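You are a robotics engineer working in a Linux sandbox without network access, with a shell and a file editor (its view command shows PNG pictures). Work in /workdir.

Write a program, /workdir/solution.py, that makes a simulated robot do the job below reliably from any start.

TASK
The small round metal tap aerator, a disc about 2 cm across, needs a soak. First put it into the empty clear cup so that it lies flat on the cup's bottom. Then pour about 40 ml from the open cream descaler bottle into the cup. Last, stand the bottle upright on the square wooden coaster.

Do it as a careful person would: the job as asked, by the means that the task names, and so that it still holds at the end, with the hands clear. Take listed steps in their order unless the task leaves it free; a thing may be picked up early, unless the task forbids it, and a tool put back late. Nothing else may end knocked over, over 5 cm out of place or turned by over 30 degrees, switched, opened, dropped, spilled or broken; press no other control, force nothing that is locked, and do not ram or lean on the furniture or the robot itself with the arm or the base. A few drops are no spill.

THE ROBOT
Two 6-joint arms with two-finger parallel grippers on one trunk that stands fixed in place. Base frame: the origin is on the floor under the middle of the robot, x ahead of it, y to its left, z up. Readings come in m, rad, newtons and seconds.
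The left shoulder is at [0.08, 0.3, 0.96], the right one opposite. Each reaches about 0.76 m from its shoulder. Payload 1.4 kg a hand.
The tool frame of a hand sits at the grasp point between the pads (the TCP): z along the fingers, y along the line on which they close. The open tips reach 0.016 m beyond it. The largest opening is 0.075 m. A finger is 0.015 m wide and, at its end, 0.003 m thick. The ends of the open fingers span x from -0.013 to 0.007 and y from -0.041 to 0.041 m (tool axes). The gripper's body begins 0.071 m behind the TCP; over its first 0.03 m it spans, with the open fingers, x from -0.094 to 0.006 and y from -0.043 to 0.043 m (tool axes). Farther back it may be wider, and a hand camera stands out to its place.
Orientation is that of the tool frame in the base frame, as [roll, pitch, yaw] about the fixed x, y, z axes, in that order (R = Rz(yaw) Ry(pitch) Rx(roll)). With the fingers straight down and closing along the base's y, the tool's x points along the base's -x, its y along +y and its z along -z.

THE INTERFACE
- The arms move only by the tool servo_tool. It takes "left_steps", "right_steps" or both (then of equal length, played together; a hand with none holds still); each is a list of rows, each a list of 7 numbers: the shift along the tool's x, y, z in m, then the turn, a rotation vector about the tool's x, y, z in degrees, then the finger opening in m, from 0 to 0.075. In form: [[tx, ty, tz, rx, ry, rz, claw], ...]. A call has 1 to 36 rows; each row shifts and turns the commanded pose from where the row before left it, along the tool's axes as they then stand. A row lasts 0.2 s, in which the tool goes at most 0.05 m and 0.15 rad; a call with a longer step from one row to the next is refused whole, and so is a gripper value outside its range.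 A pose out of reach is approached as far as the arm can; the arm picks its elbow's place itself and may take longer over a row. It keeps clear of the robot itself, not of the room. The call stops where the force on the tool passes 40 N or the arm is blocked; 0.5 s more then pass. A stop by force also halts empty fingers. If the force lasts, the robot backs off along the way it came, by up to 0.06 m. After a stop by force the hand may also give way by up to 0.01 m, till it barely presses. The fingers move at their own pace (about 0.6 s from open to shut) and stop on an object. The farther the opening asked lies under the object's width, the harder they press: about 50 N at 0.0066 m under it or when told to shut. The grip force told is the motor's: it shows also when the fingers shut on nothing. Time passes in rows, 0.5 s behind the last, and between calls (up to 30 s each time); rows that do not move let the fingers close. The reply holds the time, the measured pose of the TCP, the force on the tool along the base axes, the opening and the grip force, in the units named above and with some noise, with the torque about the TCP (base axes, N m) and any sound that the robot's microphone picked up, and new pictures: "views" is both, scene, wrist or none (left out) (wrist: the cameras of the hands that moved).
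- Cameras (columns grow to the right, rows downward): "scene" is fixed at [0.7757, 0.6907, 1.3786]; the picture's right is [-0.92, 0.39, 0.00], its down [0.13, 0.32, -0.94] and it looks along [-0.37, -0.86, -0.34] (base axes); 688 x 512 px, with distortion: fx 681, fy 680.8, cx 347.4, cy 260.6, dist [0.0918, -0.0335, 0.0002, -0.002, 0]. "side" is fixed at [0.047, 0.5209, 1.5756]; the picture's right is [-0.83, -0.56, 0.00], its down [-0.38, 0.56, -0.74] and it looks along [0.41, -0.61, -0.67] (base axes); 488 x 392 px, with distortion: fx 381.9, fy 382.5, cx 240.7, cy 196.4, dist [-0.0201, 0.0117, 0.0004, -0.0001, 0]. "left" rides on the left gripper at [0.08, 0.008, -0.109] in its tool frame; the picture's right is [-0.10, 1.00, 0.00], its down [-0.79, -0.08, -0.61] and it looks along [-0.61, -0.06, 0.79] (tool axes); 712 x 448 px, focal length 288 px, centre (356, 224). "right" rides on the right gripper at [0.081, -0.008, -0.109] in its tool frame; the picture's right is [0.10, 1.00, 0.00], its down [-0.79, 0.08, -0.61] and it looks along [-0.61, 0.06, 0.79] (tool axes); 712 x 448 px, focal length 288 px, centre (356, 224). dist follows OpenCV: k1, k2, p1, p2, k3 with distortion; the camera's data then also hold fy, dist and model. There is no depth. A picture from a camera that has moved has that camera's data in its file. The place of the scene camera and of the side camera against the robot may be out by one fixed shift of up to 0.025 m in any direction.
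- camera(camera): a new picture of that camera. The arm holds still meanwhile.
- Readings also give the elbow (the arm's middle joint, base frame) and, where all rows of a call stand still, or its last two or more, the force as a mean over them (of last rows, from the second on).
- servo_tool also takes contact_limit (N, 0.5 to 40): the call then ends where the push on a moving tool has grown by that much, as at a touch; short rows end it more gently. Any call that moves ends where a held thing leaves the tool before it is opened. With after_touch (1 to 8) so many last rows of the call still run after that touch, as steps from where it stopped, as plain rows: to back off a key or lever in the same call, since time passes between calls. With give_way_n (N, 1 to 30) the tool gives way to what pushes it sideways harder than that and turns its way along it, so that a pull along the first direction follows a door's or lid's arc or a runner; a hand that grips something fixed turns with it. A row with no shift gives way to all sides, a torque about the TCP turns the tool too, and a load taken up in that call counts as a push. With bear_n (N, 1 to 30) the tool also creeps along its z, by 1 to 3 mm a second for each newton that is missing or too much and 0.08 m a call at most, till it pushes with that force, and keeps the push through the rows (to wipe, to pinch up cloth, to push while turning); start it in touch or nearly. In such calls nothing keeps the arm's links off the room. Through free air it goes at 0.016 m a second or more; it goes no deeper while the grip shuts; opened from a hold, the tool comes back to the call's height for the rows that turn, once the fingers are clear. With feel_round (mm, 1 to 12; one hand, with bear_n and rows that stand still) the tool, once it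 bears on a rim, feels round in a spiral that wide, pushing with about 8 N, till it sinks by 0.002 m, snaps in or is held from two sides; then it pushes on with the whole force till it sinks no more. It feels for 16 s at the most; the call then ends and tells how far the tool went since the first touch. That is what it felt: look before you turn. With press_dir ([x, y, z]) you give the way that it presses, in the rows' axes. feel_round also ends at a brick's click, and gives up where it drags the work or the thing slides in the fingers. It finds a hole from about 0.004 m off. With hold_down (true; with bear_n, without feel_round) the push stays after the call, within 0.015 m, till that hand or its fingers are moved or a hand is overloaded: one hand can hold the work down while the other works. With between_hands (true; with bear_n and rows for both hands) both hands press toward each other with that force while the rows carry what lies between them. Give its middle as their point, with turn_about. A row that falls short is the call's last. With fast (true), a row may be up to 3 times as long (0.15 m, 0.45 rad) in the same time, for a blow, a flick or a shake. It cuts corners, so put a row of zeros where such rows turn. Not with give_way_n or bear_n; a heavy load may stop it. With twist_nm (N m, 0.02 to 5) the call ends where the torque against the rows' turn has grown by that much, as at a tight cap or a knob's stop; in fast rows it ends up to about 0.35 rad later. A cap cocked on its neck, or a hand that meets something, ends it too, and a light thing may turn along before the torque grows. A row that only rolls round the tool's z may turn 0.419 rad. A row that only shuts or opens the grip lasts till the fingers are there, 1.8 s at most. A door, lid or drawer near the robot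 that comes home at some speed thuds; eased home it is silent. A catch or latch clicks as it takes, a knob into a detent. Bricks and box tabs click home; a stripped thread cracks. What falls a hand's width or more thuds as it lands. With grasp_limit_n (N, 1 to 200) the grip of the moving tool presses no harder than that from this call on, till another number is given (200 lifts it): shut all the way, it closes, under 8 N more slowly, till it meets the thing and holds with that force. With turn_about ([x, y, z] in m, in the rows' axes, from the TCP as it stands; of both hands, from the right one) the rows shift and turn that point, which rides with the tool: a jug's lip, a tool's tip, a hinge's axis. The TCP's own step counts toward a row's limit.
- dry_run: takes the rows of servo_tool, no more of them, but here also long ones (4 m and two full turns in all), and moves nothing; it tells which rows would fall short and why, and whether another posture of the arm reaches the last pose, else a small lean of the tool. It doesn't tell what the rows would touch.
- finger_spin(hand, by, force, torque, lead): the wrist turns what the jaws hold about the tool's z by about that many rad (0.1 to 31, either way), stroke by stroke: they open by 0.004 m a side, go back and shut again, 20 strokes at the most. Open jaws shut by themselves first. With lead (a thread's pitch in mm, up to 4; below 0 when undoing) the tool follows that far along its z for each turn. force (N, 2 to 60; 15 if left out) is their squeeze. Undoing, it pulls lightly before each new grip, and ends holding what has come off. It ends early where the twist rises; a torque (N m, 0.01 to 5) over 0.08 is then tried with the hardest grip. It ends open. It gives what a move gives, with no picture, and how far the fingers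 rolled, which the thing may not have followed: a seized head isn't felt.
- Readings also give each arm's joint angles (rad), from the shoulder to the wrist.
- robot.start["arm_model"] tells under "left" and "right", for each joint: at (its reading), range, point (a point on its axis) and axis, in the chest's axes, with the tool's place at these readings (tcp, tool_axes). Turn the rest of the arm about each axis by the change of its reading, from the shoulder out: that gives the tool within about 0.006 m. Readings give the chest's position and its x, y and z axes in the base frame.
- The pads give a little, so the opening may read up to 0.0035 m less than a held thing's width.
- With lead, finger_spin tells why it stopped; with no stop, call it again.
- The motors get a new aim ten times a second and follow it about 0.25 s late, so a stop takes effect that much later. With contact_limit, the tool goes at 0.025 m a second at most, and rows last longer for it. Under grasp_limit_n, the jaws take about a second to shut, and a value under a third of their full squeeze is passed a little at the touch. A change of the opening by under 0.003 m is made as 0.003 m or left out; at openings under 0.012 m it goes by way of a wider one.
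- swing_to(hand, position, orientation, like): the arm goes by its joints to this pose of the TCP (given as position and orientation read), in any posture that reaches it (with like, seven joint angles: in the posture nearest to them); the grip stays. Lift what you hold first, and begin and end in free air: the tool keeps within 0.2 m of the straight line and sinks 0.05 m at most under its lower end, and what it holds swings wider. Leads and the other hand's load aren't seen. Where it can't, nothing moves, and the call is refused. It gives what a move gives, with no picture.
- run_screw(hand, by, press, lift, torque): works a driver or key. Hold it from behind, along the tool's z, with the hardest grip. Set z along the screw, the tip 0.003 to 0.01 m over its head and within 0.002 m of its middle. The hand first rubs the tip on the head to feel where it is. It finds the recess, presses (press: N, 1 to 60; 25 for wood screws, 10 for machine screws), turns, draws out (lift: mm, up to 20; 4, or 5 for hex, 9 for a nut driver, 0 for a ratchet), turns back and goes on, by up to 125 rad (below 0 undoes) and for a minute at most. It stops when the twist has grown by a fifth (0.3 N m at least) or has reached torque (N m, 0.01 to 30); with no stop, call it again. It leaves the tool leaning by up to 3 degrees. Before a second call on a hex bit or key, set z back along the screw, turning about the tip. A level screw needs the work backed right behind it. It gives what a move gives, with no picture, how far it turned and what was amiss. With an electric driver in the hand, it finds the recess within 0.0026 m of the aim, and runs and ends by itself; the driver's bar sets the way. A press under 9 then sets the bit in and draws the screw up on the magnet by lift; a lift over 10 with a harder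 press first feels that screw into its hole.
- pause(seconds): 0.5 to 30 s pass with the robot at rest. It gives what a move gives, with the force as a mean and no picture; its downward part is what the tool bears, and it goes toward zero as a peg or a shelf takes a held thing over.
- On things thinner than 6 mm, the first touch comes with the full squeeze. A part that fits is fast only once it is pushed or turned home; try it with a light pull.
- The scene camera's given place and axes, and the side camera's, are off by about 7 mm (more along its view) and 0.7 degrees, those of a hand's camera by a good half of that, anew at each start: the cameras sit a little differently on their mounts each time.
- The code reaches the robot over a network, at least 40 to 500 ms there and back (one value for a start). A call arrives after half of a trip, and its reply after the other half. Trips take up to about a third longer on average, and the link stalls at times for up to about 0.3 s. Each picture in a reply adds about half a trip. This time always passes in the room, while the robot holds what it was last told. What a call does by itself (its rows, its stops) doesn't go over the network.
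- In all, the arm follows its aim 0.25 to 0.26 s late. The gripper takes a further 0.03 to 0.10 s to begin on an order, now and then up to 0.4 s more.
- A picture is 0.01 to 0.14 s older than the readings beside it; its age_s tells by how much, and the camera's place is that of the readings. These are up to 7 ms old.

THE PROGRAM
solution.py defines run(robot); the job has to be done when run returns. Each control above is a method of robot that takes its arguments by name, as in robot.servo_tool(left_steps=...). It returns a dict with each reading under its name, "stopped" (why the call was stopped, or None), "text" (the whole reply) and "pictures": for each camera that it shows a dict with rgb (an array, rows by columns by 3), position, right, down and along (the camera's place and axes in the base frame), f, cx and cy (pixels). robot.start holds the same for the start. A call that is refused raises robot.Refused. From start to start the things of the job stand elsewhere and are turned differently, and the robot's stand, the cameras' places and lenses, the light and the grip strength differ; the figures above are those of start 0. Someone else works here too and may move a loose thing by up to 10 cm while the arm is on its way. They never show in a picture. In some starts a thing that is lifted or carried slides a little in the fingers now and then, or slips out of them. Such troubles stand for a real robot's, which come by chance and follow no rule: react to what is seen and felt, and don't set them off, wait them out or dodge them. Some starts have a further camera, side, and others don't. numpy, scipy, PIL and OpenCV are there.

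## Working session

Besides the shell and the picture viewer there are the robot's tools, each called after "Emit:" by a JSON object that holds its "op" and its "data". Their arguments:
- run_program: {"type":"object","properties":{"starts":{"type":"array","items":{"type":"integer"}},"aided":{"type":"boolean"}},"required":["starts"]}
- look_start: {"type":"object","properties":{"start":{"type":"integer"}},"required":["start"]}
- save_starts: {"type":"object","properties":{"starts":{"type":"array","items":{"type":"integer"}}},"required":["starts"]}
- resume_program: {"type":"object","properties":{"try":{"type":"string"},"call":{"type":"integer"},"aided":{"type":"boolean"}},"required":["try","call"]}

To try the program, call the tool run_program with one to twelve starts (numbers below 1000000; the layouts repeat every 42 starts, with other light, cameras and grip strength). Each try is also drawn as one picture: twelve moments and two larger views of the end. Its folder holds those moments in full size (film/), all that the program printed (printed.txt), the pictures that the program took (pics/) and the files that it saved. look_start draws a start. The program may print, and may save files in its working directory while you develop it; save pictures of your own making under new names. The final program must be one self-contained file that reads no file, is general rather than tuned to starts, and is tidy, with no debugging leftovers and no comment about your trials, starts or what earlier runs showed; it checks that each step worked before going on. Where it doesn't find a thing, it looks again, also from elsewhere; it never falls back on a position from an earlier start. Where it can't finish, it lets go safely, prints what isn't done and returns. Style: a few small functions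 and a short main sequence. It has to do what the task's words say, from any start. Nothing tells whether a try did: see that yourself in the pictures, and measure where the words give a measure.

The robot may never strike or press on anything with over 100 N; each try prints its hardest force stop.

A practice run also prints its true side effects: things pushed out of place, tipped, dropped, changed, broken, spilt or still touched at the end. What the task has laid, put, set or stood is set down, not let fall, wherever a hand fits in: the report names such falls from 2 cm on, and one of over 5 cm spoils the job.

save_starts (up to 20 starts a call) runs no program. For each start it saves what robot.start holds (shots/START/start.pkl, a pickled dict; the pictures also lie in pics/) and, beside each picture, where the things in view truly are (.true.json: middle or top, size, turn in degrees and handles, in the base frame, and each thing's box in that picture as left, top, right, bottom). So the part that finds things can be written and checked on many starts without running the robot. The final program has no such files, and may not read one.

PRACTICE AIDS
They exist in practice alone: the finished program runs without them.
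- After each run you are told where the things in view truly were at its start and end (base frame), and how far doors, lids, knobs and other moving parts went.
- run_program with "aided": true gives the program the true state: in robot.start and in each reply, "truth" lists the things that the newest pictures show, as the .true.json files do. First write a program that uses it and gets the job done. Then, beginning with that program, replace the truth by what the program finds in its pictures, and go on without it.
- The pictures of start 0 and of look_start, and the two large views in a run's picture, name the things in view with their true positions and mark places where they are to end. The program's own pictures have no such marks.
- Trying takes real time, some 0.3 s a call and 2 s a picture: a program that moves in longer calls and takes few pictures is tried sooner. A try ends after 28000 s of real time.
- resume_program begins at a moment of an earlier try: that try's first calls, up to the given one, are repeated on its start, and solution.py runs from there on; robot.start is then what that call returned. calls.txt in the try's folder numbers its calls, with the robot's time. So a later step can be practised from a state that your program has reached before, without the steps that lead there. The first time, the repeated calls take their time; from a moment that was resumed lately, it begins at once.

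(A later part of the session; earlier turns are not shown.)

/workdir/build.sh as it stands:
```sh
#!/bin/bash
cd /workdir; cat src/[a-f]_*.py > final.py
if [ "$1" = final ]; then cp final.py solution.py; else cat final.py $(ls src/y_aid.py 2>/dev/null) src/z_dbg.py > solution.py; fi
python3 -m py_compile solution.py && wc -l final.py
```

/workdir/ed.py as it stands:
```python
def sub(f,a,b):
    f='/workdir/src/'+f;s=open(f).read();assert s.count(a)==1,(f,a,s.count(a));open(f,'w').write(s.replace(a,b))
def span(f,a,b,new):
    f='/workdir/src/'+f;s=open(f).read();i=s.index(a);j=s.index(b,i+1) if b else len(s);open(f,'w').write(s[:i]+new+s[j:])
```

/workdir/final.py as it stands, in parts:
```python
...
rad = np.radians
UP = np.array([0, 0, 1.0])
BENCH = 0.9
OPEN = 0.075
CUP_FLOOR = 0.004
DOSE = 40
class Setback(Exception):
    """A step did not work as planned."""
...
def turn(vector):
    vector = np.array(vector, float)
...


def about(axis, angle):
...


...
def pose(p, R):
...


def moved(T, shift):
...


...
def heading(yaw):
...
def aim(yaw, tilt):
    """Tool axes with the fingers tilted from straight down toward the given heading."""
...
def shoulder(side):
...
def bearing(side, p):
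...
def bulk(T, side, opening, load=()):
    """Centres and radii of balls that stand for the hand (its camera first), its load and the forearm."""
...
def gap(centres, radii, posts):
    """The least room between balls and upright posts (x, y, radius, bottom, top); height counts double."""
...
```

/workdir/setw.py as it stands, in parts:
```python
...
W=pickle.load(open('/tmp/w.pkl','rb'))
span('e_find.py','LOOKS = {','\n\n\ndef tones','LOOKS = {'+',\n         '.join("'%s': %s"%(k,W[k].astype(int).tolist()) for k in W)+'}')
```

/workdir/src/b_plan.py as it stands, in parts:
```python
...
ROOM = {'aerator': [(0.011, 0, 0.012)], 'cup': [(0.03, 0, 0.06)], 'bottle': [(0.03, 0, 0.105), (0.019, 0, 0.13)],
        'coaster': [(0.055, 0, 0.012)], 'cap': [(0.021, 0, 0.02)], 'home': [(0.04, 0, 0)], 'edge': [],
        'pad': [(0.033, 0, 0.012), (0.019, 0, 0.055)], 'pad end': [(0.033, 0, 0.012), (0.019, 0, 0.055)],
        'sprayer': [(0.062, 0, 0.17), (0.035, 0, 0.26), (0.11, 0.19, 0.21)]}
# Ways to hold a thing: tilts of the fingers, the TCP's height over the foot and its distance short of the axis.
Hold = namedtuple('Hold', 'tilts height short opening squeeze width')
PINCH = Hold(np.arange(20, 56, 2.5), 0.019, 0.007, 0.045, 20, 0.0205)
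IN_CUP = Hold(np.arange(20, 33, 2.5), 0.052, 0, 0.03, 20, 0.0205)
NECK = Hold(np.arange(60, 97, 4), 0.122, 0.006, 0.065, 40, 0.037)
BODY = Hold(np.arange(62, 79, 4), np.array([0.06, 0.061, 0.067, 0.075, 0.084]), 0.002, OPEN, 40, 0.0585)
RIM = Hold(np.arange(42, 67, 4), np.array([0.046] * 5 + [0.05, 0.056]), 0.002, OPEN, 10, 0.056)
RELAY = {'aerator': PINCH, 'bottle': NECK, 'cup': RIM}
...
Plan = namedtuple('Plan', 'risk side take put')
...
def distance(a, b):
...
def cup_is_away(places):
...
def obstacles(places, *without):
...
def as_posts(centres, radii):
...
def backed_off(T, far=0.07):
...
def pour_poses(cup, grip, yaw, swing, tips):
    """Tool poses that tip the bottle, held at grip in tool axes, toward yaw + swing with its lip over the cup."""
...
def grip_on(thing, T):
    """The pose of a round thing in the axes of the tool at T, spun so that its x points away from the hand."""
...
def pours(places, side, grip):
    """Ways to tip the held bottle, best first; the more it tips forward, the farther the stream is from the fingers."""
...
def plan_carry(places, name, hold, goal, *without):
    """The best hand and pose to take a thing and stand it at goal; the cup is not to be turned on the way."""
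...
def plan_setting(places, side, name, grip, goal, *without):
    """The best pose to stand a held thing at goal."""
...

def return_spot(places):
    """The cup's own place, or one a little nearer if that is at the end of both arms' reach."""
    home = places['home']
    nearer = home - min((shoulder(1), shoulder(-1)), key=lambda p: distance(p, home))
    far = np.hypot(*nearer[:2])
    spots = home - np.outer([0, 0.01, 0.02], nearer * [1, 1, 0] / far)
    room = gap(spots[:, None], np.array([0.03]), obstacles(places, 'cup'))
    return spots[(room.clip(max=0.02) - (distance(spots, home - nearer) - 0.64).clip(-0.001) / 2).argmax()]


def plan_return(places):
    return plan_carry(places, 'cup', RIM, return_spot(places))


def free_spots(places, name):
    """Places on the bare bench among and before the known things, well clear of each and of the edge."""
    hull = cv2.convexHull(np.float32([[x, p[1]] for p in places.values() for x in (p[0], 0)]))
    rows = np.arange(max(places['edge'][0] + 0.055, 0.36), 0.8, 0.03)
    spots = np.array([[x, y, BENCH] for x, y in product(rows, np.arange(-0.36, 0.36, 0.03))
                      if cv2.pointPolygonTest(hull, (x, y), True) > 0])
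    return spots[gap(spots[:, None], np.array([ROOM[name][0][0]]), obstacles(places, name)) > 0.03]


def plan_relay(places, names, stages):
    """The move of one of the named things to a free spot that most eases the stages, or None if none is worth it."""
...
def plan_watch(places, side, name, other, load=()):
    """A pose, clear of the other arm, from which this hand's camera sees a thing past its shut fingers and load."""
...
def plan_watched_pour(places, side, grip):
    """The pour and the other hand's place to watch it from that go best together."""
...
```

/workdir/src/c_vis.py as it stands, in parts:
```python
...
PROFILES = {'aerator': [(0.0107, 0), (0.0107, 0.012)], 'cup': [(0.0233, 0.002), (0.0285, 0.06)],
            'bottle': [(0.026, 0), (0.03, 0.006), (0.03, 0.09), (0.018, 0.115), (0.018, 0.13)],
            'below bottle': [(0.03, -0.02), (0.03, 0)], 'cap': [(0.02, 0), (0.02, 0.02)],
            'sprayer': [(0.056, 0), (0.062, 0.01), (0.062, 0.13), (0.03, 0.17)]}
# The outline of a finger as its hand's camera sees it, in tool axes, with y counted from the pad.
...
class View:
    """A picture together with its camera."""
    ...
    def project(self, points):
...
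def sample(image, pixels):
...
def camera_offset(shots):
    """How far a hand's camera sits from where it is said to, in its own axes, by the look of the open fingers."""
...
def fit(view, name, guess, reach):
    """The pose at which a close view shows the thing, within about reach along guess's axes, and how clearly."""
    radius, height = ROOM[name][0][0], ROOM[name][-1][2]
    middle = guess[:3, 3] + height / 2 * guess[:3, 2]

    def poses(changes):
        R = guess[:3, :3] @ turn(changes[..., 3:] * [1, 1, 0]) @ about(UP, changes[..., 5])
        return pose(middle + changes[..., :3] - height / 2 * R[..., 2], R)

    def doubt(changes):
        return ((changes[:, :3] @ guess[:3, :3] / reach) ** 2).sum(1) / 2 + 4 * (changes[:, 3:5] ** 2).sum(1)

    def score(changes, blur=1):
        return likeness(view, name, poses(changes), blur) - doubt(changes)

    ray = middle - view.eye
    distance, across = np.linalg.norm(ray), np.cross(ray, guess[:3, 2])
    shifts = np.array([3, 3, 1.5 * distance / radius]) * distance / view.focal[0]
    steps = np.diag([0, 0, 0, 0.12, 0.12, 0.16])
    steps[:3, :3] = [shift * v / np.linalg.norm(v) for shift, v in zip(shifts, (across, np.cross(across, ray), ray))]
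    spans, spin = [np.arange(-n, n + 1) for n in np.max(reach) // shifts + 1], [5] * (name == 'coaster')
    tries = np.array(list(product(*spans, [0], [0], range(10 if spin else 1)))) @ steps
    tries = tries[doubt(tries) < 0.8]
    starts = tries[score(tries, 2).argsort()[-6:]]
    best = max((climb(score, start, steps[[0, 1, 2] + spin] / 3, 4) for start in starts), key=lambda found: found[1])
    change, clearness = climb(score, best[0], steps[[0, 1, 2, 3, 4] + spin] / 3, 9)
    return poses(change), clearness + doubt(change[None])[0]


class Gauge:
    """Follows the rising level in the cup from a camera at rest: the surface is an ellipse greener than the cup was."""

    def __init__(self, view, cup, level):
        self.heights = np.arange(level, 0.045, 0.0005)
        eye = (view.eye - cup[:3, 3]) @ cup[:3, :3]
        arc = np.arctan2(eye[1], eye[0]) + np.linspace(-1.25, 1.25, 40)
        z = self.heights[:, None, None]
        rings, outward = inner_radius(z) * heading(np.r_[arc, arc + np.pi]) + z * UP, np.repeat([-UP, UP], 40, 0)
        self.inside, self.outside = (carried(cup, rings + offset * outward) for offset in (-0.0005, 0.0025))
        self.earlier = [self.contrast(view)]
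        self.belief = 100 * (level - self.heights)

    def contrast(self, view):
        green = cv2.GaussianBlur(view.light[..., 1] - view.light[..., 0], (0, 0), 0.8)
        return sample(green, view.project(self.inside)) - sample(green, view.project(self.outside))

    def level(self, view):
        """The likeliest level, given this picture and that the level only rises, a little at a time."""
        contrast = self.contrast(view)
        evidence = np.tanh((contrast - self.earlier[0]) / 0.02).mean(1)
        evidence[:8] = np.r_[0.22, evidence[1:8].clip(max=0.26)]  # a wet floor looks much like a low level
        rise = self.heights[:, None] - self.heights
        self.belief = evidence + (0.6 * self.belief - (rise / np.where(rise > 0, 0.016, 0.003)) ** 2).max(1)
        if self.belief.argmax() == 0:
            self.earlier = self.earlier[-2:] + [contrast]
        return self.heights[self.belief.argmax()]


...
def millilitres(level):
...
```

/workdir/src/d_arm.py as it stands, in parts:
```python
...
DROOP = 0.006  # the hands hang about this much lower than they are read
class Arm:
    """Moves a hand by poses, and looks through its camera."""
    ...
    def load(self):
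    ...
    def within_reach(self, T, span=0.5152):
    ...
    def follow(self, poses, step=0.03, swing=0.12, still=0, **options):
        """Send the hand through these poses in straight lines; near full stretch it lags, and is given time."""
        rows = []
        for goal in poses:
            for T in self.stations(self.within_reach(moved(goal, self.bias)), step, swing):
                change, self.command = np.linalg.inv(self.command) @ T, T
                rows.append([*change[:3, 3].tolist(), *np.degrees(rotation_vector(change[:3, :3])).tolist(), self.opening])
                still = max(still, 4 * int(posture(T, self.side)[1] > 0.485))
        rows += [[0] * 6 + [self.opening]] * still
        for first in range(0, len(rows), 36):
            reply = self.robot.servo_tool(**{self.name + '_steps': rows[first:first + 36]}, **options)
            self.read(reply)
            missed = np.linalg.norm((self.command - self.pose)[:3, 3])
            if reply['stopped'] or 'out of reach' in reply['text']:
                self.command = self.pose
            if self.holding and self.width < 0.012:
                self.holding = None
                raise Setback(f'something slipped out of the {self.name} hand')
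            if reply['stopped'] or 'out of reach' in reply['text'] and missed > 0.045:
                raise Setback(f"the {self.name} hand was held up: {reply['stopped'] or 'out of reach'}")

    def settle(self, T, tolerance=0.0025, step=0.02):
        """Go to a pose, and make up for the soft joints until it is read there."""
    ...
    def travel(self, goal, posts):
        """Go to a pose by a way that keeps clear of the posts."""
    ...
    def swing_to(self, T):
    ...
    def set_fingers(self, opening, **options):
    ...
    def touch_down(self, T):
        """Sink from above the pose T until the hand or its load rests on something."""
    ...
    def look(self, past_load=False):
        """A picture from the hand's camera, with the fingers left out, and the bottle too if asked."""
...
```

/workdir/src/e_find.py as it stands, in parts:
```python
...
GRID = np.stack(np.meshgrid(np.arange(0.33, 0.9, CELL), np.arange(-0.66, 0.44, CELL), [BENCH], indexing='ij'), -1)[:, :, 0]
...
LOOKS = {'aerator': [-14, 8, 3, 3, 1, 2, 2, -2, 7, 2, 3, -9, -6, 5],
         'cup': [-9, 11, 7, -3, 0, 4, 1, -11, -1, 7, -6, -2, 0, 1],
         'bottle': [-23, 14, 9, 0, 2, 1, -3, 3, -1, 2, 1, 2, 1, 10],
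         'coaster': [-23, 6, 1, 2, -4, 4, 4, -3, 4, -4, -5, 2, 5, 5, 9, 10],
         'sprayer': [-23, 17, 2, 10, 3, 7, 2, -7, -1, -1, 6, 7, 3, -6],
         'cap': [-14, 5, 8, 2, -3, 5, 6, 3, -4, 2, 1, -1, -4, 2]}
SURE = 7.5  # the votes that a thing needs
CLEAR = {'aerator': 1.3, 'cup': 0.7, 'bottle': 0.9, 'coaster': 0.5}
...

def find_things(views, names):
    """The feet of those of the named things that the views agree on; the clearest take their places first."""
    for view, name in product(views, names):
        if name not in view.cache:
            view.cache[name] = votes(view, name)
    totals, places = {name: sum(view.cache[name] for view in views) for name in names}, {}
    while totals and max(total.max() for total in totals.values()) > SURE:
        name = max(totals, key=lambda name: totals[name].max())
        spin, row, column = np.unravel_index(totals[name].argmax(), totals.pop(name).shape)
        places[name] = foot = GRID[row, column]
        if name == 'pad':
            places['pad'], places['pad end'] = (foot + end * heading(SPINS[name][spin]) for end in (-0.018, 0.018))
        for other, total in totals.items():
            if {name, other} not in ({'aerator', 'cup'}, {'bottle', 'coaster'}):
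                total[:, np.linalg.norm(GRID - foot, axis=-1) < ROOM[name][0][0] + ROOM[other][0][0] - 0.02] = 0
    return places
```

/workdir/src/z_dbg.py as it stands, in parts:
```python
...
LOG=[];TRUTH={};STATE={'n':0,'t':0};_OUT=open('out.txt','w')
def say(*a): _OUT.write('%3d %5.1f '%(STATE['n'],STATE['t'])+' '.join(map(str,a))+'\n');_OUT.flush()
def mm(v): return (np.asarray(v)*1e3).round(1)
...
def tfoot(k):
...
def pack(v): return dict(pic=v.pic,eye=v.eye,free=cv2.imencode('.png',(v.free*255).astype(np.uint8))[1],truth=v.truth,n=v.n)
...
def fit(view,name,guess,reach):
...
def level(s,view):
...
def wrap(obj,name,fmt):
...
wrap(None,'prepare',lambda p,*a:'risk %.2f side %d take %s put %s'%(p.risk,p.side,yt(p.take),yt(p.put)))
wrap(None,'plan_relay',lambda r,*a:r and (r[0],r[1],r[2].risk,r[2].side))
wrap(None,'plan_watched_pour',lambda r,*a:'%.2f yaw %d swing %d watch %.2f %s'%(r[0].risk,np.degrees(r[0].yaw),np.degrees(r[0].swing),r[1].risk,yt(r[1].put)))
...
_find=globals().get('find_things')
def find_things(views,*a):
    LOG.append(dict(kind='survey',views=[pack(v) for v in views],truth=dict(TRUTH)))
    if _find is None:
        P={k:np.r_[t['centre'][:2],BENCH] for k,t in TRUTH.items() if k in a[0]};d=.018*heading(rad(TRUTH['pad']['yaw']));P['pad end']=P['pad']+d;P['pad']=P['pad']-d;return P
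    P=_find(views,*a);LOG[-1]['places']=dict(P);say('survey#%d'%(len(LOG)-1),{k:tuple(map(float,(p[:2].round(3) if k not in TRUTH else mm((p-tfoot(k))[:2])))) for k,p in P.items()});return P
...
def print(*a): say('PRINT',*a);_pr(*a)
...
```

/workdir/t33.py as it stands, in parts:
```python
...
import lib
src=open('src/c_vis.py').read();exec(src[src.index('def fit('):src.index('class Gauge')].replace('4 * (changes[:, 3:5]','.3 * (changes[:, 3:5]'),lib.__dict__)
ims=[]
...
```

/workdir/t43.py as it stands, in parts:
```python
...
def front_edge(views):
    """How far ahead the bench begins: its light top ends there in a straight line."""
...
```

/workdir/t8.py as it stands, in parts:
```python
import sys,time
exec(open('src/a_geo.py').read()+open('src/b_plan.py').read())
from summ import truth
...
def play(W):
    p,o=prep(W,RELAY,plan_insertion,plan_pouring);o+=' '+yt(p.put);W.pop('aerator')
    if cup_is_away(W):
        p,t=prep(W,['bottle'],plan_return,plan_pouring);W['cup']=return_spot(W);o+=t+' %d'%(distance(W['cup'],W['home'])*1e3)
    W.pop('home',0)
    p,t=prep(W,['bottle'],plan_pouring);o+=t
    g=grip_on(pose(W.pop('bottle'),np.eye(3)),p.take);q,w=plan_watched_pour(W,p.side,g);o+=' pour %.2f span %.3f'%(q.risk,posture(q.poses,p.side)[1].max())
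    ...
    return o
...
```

```bash
cd /workdir && python3 - <<'E'
from ed import *
span('b_plan.py','def return_spot','def free_spots','''def return_spot(places):
    """The cup's own place, or one a little nearer if that is far for both arms."""
    home = places.get('home', places['cup'])
    nearest = min((shoulder(1), shoulder(-1)), key=lambda p: distance(p, home))
    spots = home - np.outer([0, 0.01, 0.02], (home - nearest) * [1, 1, 0] / distance(home, nearest))
    room = gap(spots[:, None], np.array([0.03]), obstacles(places, 'cup'))
    return spots[(room.clip(max=0.02) - distance(spots, nearest).clip(0.64) / 2).argmax()]


def plan_return(places):
    return plan_carry(places, 'cup', RIM, return_spot(places))


''')
# vision
sub('c_vis.py',"""'below bottle': [(0.03, -0.02), (0.03, 0)], 'cap': [(0.02, 0), (0.02, 0.02)],
            'sprayer'""","""'below bottle': [(0.03, -0.02), (0.03, 0)], 'mouth': [(0.018, 0), (0.018, 0.012)],
            'cap': [(0.02, 0), (0.02, 0.02)], 'sprayer'""")
sub('c_vis.py',"""    radius, height = ROOM[name][0][0], ROOM[name][-1][2]
""","""    radius, height = np.max(PROFILES.get(name, [(0.055, 0.012)]), 0)
""")
sub('c_vis.py',"""    distance, across = np.linalg.norm(ray), np.cross(ray, guess[:3, 2])
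    shifts = np.array([3, 3, 1.5 * distance / radius]) * distance / view.focal[0]
""","""    depth, across = np.linalg.norm(ray), np.cross(ray, guess[:3, 2])
    shifts = np.array([3, 3, 1.5 * depth / radius]) * depth / view.focal[0]
""")
sub('c_vis.py','''class Gauge:''','''def aerator_in(view, cup):
    """The aerator's pose in the cup, lying or on its edge, whichever the view shows more clearly, and how clearly."""
    middle, toward = (cup @ [0, 0, CUP_FLOOR + 0.0107, 1])[:3], np.arctan2(*(view.eye - cup[:3, 3])[1::-1])
    fits = [fit(view, 'aerator', cup @ pose(CUP_FLOOR * UP, np.eye(3)), (0.02, 0.02, 0.005))]
    for yaw in toward + rad(np.arange(-75, 76, 30)):
        guess = pose(middle - 0.006 * heading(yaw), cup[:3, :3] @ aim(yaw, np.pi / 2))
        fits.append(fit(view, 'aerator', guess, (0.005, 0.018, 0.018)))
    return max(fits, key=lambda found: found[1] - (distance((found[0] @ [0, 0, 0.006, 1])[:3], middle) > 0.019))


class Gauge:''')
sub('e_find.py','''def find_things(views, names):''','''def front_edge(views, limit):
    """How far ahead, short of limit, the bench's light top begins."""
    x, slant = np.array(list(product(np.arange(0.26, limit, 0.002), np.arange(-0.08, 0.09, 0.01)))).T
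    y, found = np.linspace(-0.3, 0.3, 61), []
    lines = np.stack(np.broadcast_arrays(x[:, None] + slant[:, None] * y, y, BENCH), -1)
    for view in views:
        near, far = (view.project(lines + [shift, 0, 0]) for shift in (-0.006, 0.006))
        step = sample(view.light[..., 1], far) - sample(view.light[..., 1], near)
        found.append(x[(np.tanh(step / 0.4) * sample(view.free, near) * sample(view.free, far)).mean(1).argmax()])
    return np.median(found)


def find_things(views, names, sure=SURE):''')
sub('e_find.py',"totals.values()) > SURE:","totals.values()) > sure:")
sub('e_find.py',"np.linalg.norm(GRID - foot, axis=-1) <","distance(GRID, foot) <")
sub('d_arm.py',"if self.holding and self.width < 0.012:","if self.holding and (self.width < 0.012 or 'left the tool' in str(reply['stopped'])):")
E
cat > src/f_job.py <<'E'


# ---------------------------------------------------------------- handling things

WIDE = (0.04, 0.04, 0.03)  # how far a thing may seem to be from where another camera placed it
# Where the left hand looks from, and where it waits: x, y, z, and yaw, tilt and roll in degrees.
LOOKOUTS = {'aslant': (0.331, 0.244, 1.158, -23.7, 33.5, -15), 'steep': (0.406, 0.103, 1.232, 10.4, 49.7, 161),
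            'near': (0.3, 0.2, 1.08, -5, 22, 0), 'far': (0.44, 0.16, 1.1, -20, 30, 0),
            'aside': (0.28, 0.33, 1.16, -25, 35, 0)}


class Job:
    """What is known of the bench, and how far the work has come."""

    def __init__(self, robot):
        self.robot = robot
        self.arms = {side: Arm(robot, side) for side in (1, -1)}
        self.places = {}
        self.delivered = False  # whether the aerator is thought to be in the cup
        self.level = CUP_FLOOR
        self.alarms = 0

    def free_arms(self):
        return [arm for arm in self.arms.values() if not arm.holding]

    def other_arm(self, arm):
        other = self.arms[-arm.side]
        return as_posts(*bulk(other.pose, other.side, OPEN, other.load()))

    def posts(self, arm, *without):
        return np.vstack([obstacles(self.places, *without), self.other_arm(arm)])

    def fixed_views(self):
        return [View(self.robot.camera(camera=name)['pictures'][name]) for name in ('scene', 'side')
                if name in self.robot.start['pictures']]


def lookout(side, kind):
    """A pose high over the bench's edge from which the hand's camera sees the bench."""
    x, y, z, yaw, tilt, roll = LOOKOUTS[kind]
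    return pose([x, y * side, z], aim(rad(yaw * side), rad(tilt)) @ about(UP, rad(roll * side)))


def get_ready(job):
    """Raise the hands that hang in front of the bench, drawing them back first."""
    for arm in job.arms.values():
        (_, y, z), R = arm.pose[:3, 3], arm.pose[:3, :3]
        arm.follow([pose([0.25, y, z], R), pose([0.25, y, max(z, 0.98)], R), lookout(arm.side, 'aside')])


def survey(job):
    """Place the things with the fixed cameras and the empty hands' ones, from more places while one is missing."""
    views = []
    for arm in job.free_arms():
        shots = []
        for kind in ('steep', 'aslant'):
            arm.swing_to(lookout(arm.side, kind))
            shots.append((arm.look(), arm.pose))
        arm.follow([lookout(arm.side, 'aside')])
        arm.camera_offset = arm.camera_offset + camera_offset(shots)[0]
        views += [view for view, _ in shots]
    views += job.fixed_views()
    sought = sorted({*LOOKS, 'pad'} - {arm.holding for arm in job.arms.values()} - {'aerator' * job.delivered})
    found, needed = find_things(views, sought), set(sought) & set(CLEAR)
    for kind, arm in product(('near', 'far'), job.free_arms()):
        if needed - set(found):
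            arm.travel(lookout(arm.side, kind), np.vstack([obstacles(found), job.other_arm(arm)]))
            views.append(arm.look())
            arm.follow([lookout(arm.side, 'aside')])
            found = find_things(views, sought)
    found = {**find_things(views, sorted(needed - set(found) - set(job.places)), SURE / 2), **found}
    job.places.update({name: foot for name, foot in found.items()
                       if name not in job.places or distance(foot, job.places[name]) > 0.03})
    for name in needed - set(job.places):
        raise Setback(f'the {name} is not to be seen')
    job.places.setdefault('edge', np.array([front_edge(views, min(p[0] for p in job.places.values())), 0, BENCH]))


def glance(job, arm):
    """Make sure, with the cameras that are not on this hand, that nothing tall has been moved meanwhile."""
    if job.alarms < 2:
        views = job.fixed_views() + [other.look() for other in job.free_arms() if other is not arm]
        for name, foot in find_things(views, sorted({'cup', 'bottle', 'sprayer'} & set(job.places))).items():
            if 0.05 < distance(foot, job.places[name]) < 0.14:
                job.places[name], job.alarms = foot, job.alarms + 1
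                raise Setback(f'the {name} has been moved')


def sight(job, arm, name, foot=None, reach=WIDE):
    """The pose of a thing near foot as this hand's camera shows it; raises Setback if it isn't there."""
    foot = job.places[name] + DROOP * UP if foot is None else foot
    seen, clearness = fit(arm.look(past_load=True), name, pose(foot, np.eye(3)), reach)
    if clearness < CLEAR[name]:
        raise Setback(f'the {name} is not where it was')
    job.places[name] = np.r_[seen[:2, 3], job.places[name][2]]
    return seen


def go_home(job, arm):
    """Take the hand out of the way; what it holds is kept upright."""
    if arm.holding:
        arm.travel(pose([0.36, 0.26 * arm.side, 1.0], np.eye(3)) @ np.linalg.inv(arm.grip), job.posts(arm))
    else:
        arm.travel(lookout(arm.side, 'aside'), job.posts(arm))
        arm.set_fingers(OPEN)


def withdraw(job):
    """Break off whatever the hands were doing, and clear the view of the bench."""
    for arm in sorted(job.arms.values(), key=lambda arm: not arm.holding):
        if arm.holding:
            axis = (arm.pose @ arm.grip)[:3, 2]
            upright = turn(np.cross(axis, UP) / np.sinc(np.arccos(axis[2]) / np.pi)) @ arm.pose[:3, :3]
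            arm.follow([pose(arm.pose[:3, 3] + 0.04 * UP, upright)], 0.01, 0.08)
        elif arm.pose[2, 3] < BENCH + 0.15:
            arm.bias[2] = DROOP
            if arm.width < 0.03 and distance(arm.pose[:3, 3], job.places['cup']) < 0.03:
                arm.follow([moved(arm.pose, 0.05 * UP)], 0.008)
            arm.set_fingers(min(arm.width + 0.03, OPEN))
            arm.follow([backed_off(arm.pose)], 0.015)
    for arm in sorted(job.arms.values(), key=lambda arm: bool(arm.holding)):
        go_home(job, arm)


def take(job, name, hold, plan):
    """Home in on a thing with the hand's camera, grip it and lift it."""
    arm, foot = job.arms[plan.side], job.places[name]
    T = moved(plan.take, -foot)
    way = np.arctan2(T[1, 2], T[0, 2])
    first = backed_off(T) if name == 'aerator' else pose(0.11 * UP - 0.08 * heading(way), aim(way, rad(48)))
    arm.set_fingers(hold.opening)
    arm.travel(arm.within_reach(moved(first, foot), 0.495), job.posts(arm))
    glance(job, arm)
    foot = sight(job, arm, name)[:3, 3]
    if name != 'aerator':
        arm.follow([backed_off(moved(T, foot))])
    arm.settle(backed_off(moved(T, foot), 0.03 if name == 'aerator' else 0.05))
    seen = sight(job, arm, name, foot, 0.012)
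    if name == 'aerator':
        arm.touch_down(moved(T, seen[:3, 3]))
        seen = sight(job, arm, name, seen[:3, 3], 0.008)
    else:
        arm.settle(moved(T, seen[:3, 3]), 0.004, 0.01)
    arm.set_fingers(0, grasp_limit_n=hold.squeeze)
    if abs(arm.width - hold.width) > 0.005:
        raise Setback(f'the fingers missed the {name}')
    arm.holding, arm.grip = name, np.linalg.inv(arm.pose) @ seen if name == 'cup' else grip_on(seen, arm.pose)
    arm.grip[1, 3], foot = 0, job.places.pop(name)
    if name == 'cup':
        job.places.setdefault('home', foot)
    arm.settle(moved(arm.pose, 0.03 * UP - 0.015 * heading(bearing(arm.side, foot))), 0.008, 0.008)


def check_grip(arm):
    """See how the bottle now sits in the fingers."""
    seen, clearness = fit(arm.look(), 'bottle', arm.pose @ arm.grip, (0.012, 0.005, 0.02))
    if clearness < CLEAR['bottle']:
        raise Setback('the bottle has shifted in the fingers')
    arm.grip = grip_on(seen, arm.pose)


def let_go(arm, opening):
    arm.holding = None
    arm.set_fingers(opening)


def set_down(job, arm, goal, *without):
    """Carry the held thing to goal, lower it until it stands, let go and back off."""
    name = arm.holding
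    arm.travel(moved(plan_setting(job.places, arm.side, name, arm.grip, goal, *without).put, 0.04 * UP),
               job.posts(arm, name, *without))
    glance(job, arm)
    if name == 'bottle':
        check_grip(arm)
    arm.touch_down(moved(plan_setting(job.places, arm.side, name, arm.grip, goal, *without).put, DROOP * UP))
    foot = (arm.pose @ arm.grip)[:3, 3]
    job.places[name] = np.r_[foot[:2], goal[2]]
    let_go(arm, min(arm.width + 0.025, OPEN))
    arm.bias[2] = DROOP
    arm.follow([backed_off(arm.pose)], 0.015)
    sight(job, arm, name, foot, 0.02)
    go_home(job, arm)


def put_aside(job, arm, stage):
    """Stand the held thing on a free spot that suits both this hand and the stage that comes next."""
    def trouble(spot):
        setting = plan_setting(job.places, arm.side, arm.holding, arm.grip, spot).risk
        return setting ** 3 + min(stage({**job.places, arm.holding: spot}).risk, 1.5) ** 3 if setting < 1 else 9 + setting

    set_down(job, arm, min(free_spots(job.places, arm.holding), key=trouble))


def prepare(job, names, *stages):
    """The plan for the first of these stages, after moving aside or nearer those named things that make it hard."""
    for arm in job.arms.values():
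        if arm.holding:
            put_aside(job, arm, stages[0])
    for _ in range(4):
        relay = plan_relay(job.places, names, stages) if stages[0](job.places).risk > 0.85 else None
        if relay is None:
            break
        name, spot, carry = relay
        take(job, name, RELAY[name], carry)
        set_down(job, job.arms[carry.side], spot)
    plan = stages[0](job.places)
    if plan.risk > 1.3:
        raise Setback('there is no clear way to do it')
    return plan


def take_bottle(job, stage, can_go_on):
    """The arm that holds the bottle for this stage: the one that has it, if it can go on, or else the best one."""
    for arm in job.arms.values():
        if arm.holding == 'bottle' and can_go_on(arm):
            return arm
    plan = prepare(job, ['bottle'], stage)
    take(job, 'bottle', BODY, plan)
    return job.arms[plan.side]


# ---------------------------------------------------------------- the aerator

def reach_in(job, arm, R, point, height):
    """Bring a point of the tool, with these axes, to this height over the cup's foot; gives the cup's pose."""
    T, back = pose(-R @ point, R), -heading(np.arctan2(R[1, 2], R[0, 2]))
    arm.travel(moved(T, job.places['cup'] + 0.09 * UP + 0.03 * back), job.posts(arm))
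    cup = sight(job, arm, 'cup')
    arm.settle(moved(T, cup[:3, 3] + height * UP + 0.006 * back))
    return sight(job, arm, 'cup', cup[:3, 3], 0.012)


def insert_aerator(job):
    """Pinch the aerator, lower it as deep into the cup as the hand fits, and let go."""
    plan = prepare(job, RELAY, plan_insertion, plan_return, plan_pouring)
    arm, R = job.arms[plan.side], plan.put[:3, :3]
    take(job, 'aerator', PINCH, plan)
    job.delivered, middle = True, (arm.grip @ [0, 0, 0.006, 1])[:3]
    cup = reach_in(job, arm, R, middle, 0.075)
    ahead, deepest = heading(np.arctan2(R[1, 2], R[0, 2])), np.interp(np.arccos(-R[2, 2]), rad([23, 34]), [0.037, 0.044])
    for height, far in ((0.058, 0.004), (deepest, 0.007)):
        arm.settle(pose((cup @ [0, 0, height, 1])[:3] + far * ahead - R @ middle, R), 0.0025, 0.006)
    let_go(arm, arm.width + 0.005)
    arm.set_fingers(0)
    arm.bias[2] = max(arm.bias[2], DROOP)
    arm.follow([moved(arm.pose, 0.055 * UP)], 0.007)


def lies_flat(job):
    """Look through the cup's wall: whether the aerator lies flat in it or stands on its edge."""
    plan = min((plan_watch(job.places, arm.side, 'cup', job.other_arm(arm)) for arm in job.free_arms()),
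               key=lambda plan: plan.risk + (job.arms[plan.side].width > 0.03) * 0.2)
    arm = job.arms[plan.side]
    if job.arms[-arm.side].width < 0.03:
        go_home(job, job.arms[-arm.side])
    arm.set_fingers(0)
    arm.travel(plan.put, job.posts(arm))
    seen, clearness = aerator_in(arm.look(), sight(job, arm, 'cup'))
    go_home(job, arm)
    if clearness < CLEAR['aerator']:
        job.delivered = False
        raise Setback('the aerator is not seen in the cup')
    return seen[2, 2] > 0.7


def topple_aerator(job):
    """Set the shut fingers on the standing aerator and draw it over toward the middle of the cup."""
    plan = prepare(job, RELAY, plan_insertion, plan_return)
    arm, R, tip = job.arms[plan.side], plan.put[:3, :3], np.array([0.004, 0, 0.016])
    arm.set_fingers(0)
    cup = reach_in(job, arm, R, tip, 0.062)
    seen = aerator_in(arm.look(), cup)[0]
    if seen[2, 2] < 0.7:
        middle = (seen @ [0, 0, 0.006, 1])[:3]
        inward = seen[:3, 2] * np.sign(seen[:3, 2] @ (cup[:3, 3] - middle))
        top = pose(middle + 0.0107 * cup[:3, 2] + 0.002 * inward - R @ tip, R)
        arm.settle(moved(top, 0.018 * UP), 0.0025, 0.006)
        arm.touch_down(top)
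        start = arm.pose
        for far in np.arange(0.01, 0.04, 0.005):
            if (arm.pose - start)[:3, 3] @ inward < 0.012:
                arm.follow([moved(start, far * inward)], 0.005)
    arm.bias[2] = DROOP
    arm.follow([moved(arm.pose, 0.012 * UP), pose(cup[:3, 3] + 0.085 * UP - R @ tip, R)], 0.006)


def put_aerator_in_cup(job):
    """The cup is fetched nearer for this where the hand could not reach into it steeply, and is then put back."""
    for _ in range(10):
        if 'aerator' in job.places and distance(job.places['aerator'], job.places.get('cup', UP)) < 0.025:
            job.delivered = job.places.pop('aerator') is not None
        if len(job.free_arms()) < 2:
            prepare(job, [], lambda places: Plan(0, 0, None, None))
            job.delivered = job.delivered and 'aerator' not in job.places
        elif not job.delivered:
            insert_aerator(job)
        elif not lies_flat(job):
            topple_aerator(job)
        elif cup_is_away(job.places):
            plan = prepare(job, ['bottle'], plan_return, plan_pouring)
            goal = return_spot(job.places)
            take(job, 'cup', RIM, plan)
            set_down(job, job.arms[plan.side], goal)
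        else:
            job.places.pop('home', None)
            return
    raise Setback('the aerator will not lie flat')


# ---------------------------------------------------------------- the descaler

def lip_error(view, bottle, cup, seen):
    """How far the mouth is from where the pouring hand takes it to be; view shows that hand's cup at seen."""
    guess = moved(bottle @ pose(0.118 * UP, np.eye(3)), (seen @ [0, 0, 0.06, 1])[:3] - 0.06 * UP - cup)
    mouth, clearness = fit(view, 'mouth', guess, 0.03)
    ray, error = guess[:3, 3] - view.eye, (mouth - guess)[:3, 3]
    return (error - ray * (error @ ray) / (ray @ ray)).clip(-0.015, 0.015) * (clearness > 1.5)


def dose(job, arm, watcher, gauge, tipped):
    """Tip the bottle bit by bit while the other hand's camera reads the level in the cup."""
    tip = 60
    while millilitres(job.level) < DOSE - 4:
        start = job.level
        while millilitres(job.level) < DOSE - 3:
            clock = arm.clock
            arm.follow([tipped(tip)], swing=0.03)
            arm.bias += 0.3 * (tipped(tip) - arm.pose)[:3, 3]
            job.level = gauge.level(watcher.look())
            tip += min(arm.clock - clock, 1.5) * (0.3 if job.level > start else 1 if tip > 66 else 2)
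            if tip > 100:
                raise Setback('the bottle is empty')
        arm.follow([tipped(tip - 12)], swing=0.07, still=8)
        job.level, tip = gauge.level(watcher.look()), tip - 4
    arm.follow([tipped(55)], swing=0.06)


def pour_descaler(job):
    if millilitres(job.level) >= DOSE - 4:
        return
    arm = take_bottle(job, plan_pouring, lambda arm: pours(job.places, arm.side, arm.grip)[0].risk < 0.85)
    check_grip(arm)
    pour, watch = plan_watched_pour(job.places, arm.side, arm.grip)
    cup, watcher = job.places['cup'] + DROOP * UP, job.arms[watch.side]

    def tipped(tip):
        return pour_poses(cup, arm.grip, pour.yaw, pour.swing, np.array(tip))

    arm.travel(tipped(0), job.posts(arm))
    arm.follow([tipped(15)], 0.01, 0.06)
    arm.settle(tipped(30), 0.006, 0.01)
    check_grip(arm)
    cup = (sight(job, arm, 'cup') @ [0, 0, 0.06, 1])[:3] - 0.06 * UP
    arm.follow([tipped(42)], 0.01, 0.06)
    arm.settle(tipped(55), 0.004, 0.01)
    watcher.set_fingers(0)
    watcher.travel(watch.put, job.posts(watcher))
    job.robot.pause(seconds=2)
    seen, view = sight(job, watcher, 'cup'), watcher.look()
    cup = cup - lip_error(view, arm.pose @ arm.grip, cup, seen)
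    arm.settle(tipped(55), 0.004, 0.01)
    dose(job, arm, watcher, Gauge(view, seen, job.level), tipped)
    go_home(job, watcher)
    arm.follow([tipped(tip) for tip in (42, 30, 15, 0)], 0.01, 0.06)


def stand_bottle_on_coaster(job):
    def top():
        return job.places['coaster'] + 0.012 * UP

    arm = take_bottle(job, plan_standing,
                      lambda arm: plan_setting(job.places, arm.side, 'bottle', arm.grip, top(), 'coaster').risk < 0.9)
    arm.travel(plan_watch(job.places, arm.side, 'coaster', job.other_arm(arm), arm.load()).put, job.posts(arm))
    sight(job, arm, 'coaster')
    set_down(job, arm, top(), 'coaster')


def run(robot):
    job = Job(robot)
    steps = [put_aerator_in_cup, pour_descaler, stand_bottle_on_coaster]
    for attempt in range(8):
        try:
            withdraw(job) if attempt else get_ready(job)
            survey(job)
            while steps:
                steps[0](job)
                steps.pop(0)
            return
        except (Setback, robot.Refused) as setback:
            print('Starting over from here:', setback)
    print('Not done:', ', '.join(step.__name__.replace('_', ' ') for step in steps))
E
python3 - <<'E'
from ed import *
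sub('z_dbg.py',"wrap(None,'plan_relay'","wrap(None,'front_edge',lambda r,*a:round(r,3))\nwrap(None,'lip_error',lambda r,*a:mm(r))\nwrap(None,'aerator_in',lambda r,*a:'%.2f upright %.2f true tilt %s'%(r[1],r[0][2,2],TRUTH.get('aerator',{}).get('tilt')))\nwrap(None,'let_go',lambda r,a,*b:{k:(t['centre'],t['tilt'],t['yaw']) for k,t in TRUTH.items() if k in('aerator','cup','bottle')})\nwrap(None,'plan_relay'")
span('z_dbg.py',"def find_things(views,*a):","_ji=",'''def find_things(views,names,*a):
    if not names: return {}
    kind='survey' if 'coaster' in names or a else 'glance'
    LOG.append(dict(kind=kind,views=[pack(v) for v in views],truth=dict(TRUTH)))
    P=_find(views,names,*a);LOG[-1]['places']=dict(P);say(kind+'#%d'%(len(LOG)-1),{k:tuple(map(float,(p[:2].round(3) if k not in TRUTH else mm((p-tfoot(k))[:2])))) for k,p in P.items()},'missing',set(names)-set(P));return P
''')
E
./build.sh; sed -i 's/prep(W,RELAY,plan_insertion,plan_pouring)/prep(W,RELAY,plan_insertion,plan_return,plan_pouring)/' t8.py; export OMP_NUM_THREADS=1;  (python3 t8.py 21 9 1 2 5 > /tmp/a.txt 2>&1 & python3 t8.py 16 19 20 25 > /tmp/b.txt 2>&1; wait); sort -n /tmp/a.txt /tmp/b.txt | sed 's/ pour .* coa/ coa/'
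```

```text
1173 final.py
 1 [1.07: aerator R 118 mm 0.33] INS R 0.11 22/29 17/32 POU R 0.30 18/70 coa 0.00 11s
 2 [0.90: aerator R 156 mm 0.89] INS R 0.16 22/29 31/32 POU R 0.25 -42/66 coa 0.00 15s
 5 [0.89: aerator L 78 mm 0.93] INS L 0.25 -15/29 -25/29 POU R 0.42 -6/70 coa 0.02 17s
 9 [4.49: cup L 158 mm 0.84] INS L 0.69 -65/35 -28/32 RET L 0.40 -26/66 19 [0.87: bottle R 243 mm 0.02] POU L 0.65 -29/74 coa 0.00 20s
16 [3.97: cup L 194 mm 0.55] [0.90: aerator L 231 mm 0.98] INS R 0.13 55/29 33/32 RET L 0.41 -5/62 19 POU L 0.73 -36/78 coa 0.00 39s
19 [3.34: cup L 171 mm 0.21] INS L 0.63 0/35 -16/32 RET L 0.00 -12/58 20 POU L 0.71 -26/66 coa 1.46 22s
20 [1.86: cup L 94 mm 0.42] [1.43: bottle L 55 mm 0.00] INS L 0.92 -11/40 -13/32 RET L 0.00 -12/45 0 POU L 0.38 -28/70 coa 0.57 16s
21 [4.78: bottle L 138 mm 0.00] [4.78: cup R 193 mm 0.64] [1.24: aerator L 244 mm 0.80] [1.03: cup R 360 mm 0.39] INS R 0.55 25/29 -3/32 RET R 0.59 25/66 20 POU R 0.53 6/70 coa 0.01 61s
25 [1.59: bottle R 91 mm 0.83] [1.59: cup L 44 mm 0.00] [1.23: aerator L 52 mm 0.86] INS L 0.68 -21/37 -25/32 RET L 0.00 -26/45 0 POU R 0.24 2/66 coa 0.00 48s
```

```bash
cd /workdir && python3 - <<'E'
from ed import *
span('f_job.py',"""        elif arm.pose[2, 3] < BENCH + 0.15:""","    for arm in sorted(job.arms.values(), key=lambda arm: bool","""        elif arm.pose[2, 3] < BENCH + 0.15:
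            narrow, arm.bias[2] = arm.width < 0.03, DROOP  # narrow fingers may be in the cup
            arm.set_fingers(arm.width + 0.005 if narrow else OPEN)
            arm.follow([moved(arm.pose, 0.06 * UP) if narrow else backed_off(arm.pose)], 0.01)
""")
span('f_job.py',"def put_aside","    for _ in range(4):\n        relay",'''def empty_hands(job, stage):
    """Stand any held thing on a free spot that suits both its hand and the stage that comes next."""
    def trouble(spot):
        setting = plan_setting(job.places, arm.side, arm.holding, arm.grip, spot).risk
        return setting ** 3 + min(stage({**job.places, arm.holding: spot}).risk, 1.5) ** 3 if setting < 1 else 9 + setting

    for arm in job.arms.values():
        if arm.holding:
            set_down(job, arm, min(free_spots(job.places, arm.holding), key=trouble))


def prepare(job, names, *stages):
    """The plan for the first of these stages, after moving aside or nearer those named things that make it hard."""
    empty_hands(job, stages[0])
''')
span('f_job.py',"""    for _ in range(10):
        if 'aerator' in""","        elif not lies_flat","""    empty_hands(job, plan_insertion)
    for _ in range(10):
        if 'aerator' in job.places and distance(job.places['aerator'], job.places['cup']) > 0.03:
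            insert_aerator(job)
""")
sub('f_job.py',"""    plan = prepare(job, RELAY, plan_insertion, plan_return, plan_pouring)
""","""    job.delivered = False
    plan = prepare(job, RELAY, plan_insertion, plan_return, plan_pouring)
""")
sub('f_job.py',"""    if clearness < CLEAR['aerator']:
        job.delivered = False
        raise""","""    job.places.pop('aerator', None)
    job.delivered = clearness > CLEAR['aerator']
    if not job.delivered:
        raise""")
sub('f_job.py',"if abs(arm.width - hold.width) > 0.005:","if not hold.widths[0] < arm.width < hold.widths[1]:")
sub('b_plan.py',"squeeze width'","squeeze widths'")
sub('b_plan.py',"0.045, 20, 0.0205)","0.045, 20, (0.009, 0.025))")
sub('b_plan.py',"0.03, 20, 0.0205)","0.03, 0, None)")
sub('b_plan.py',"40, 0.037)","40, (0.032, 0.042))")
sub('b_plan.py',"40, 0.0585)","40, (0.053, 0.064))")
sub('b_plan.py',"10, 0.056)","10, (0.05, 0.062))")
sub('d_arm.py',"self.width < 0.012 or","self.width < 0.007 or")
E
./build.sh
```

```text
1169 final.py
```

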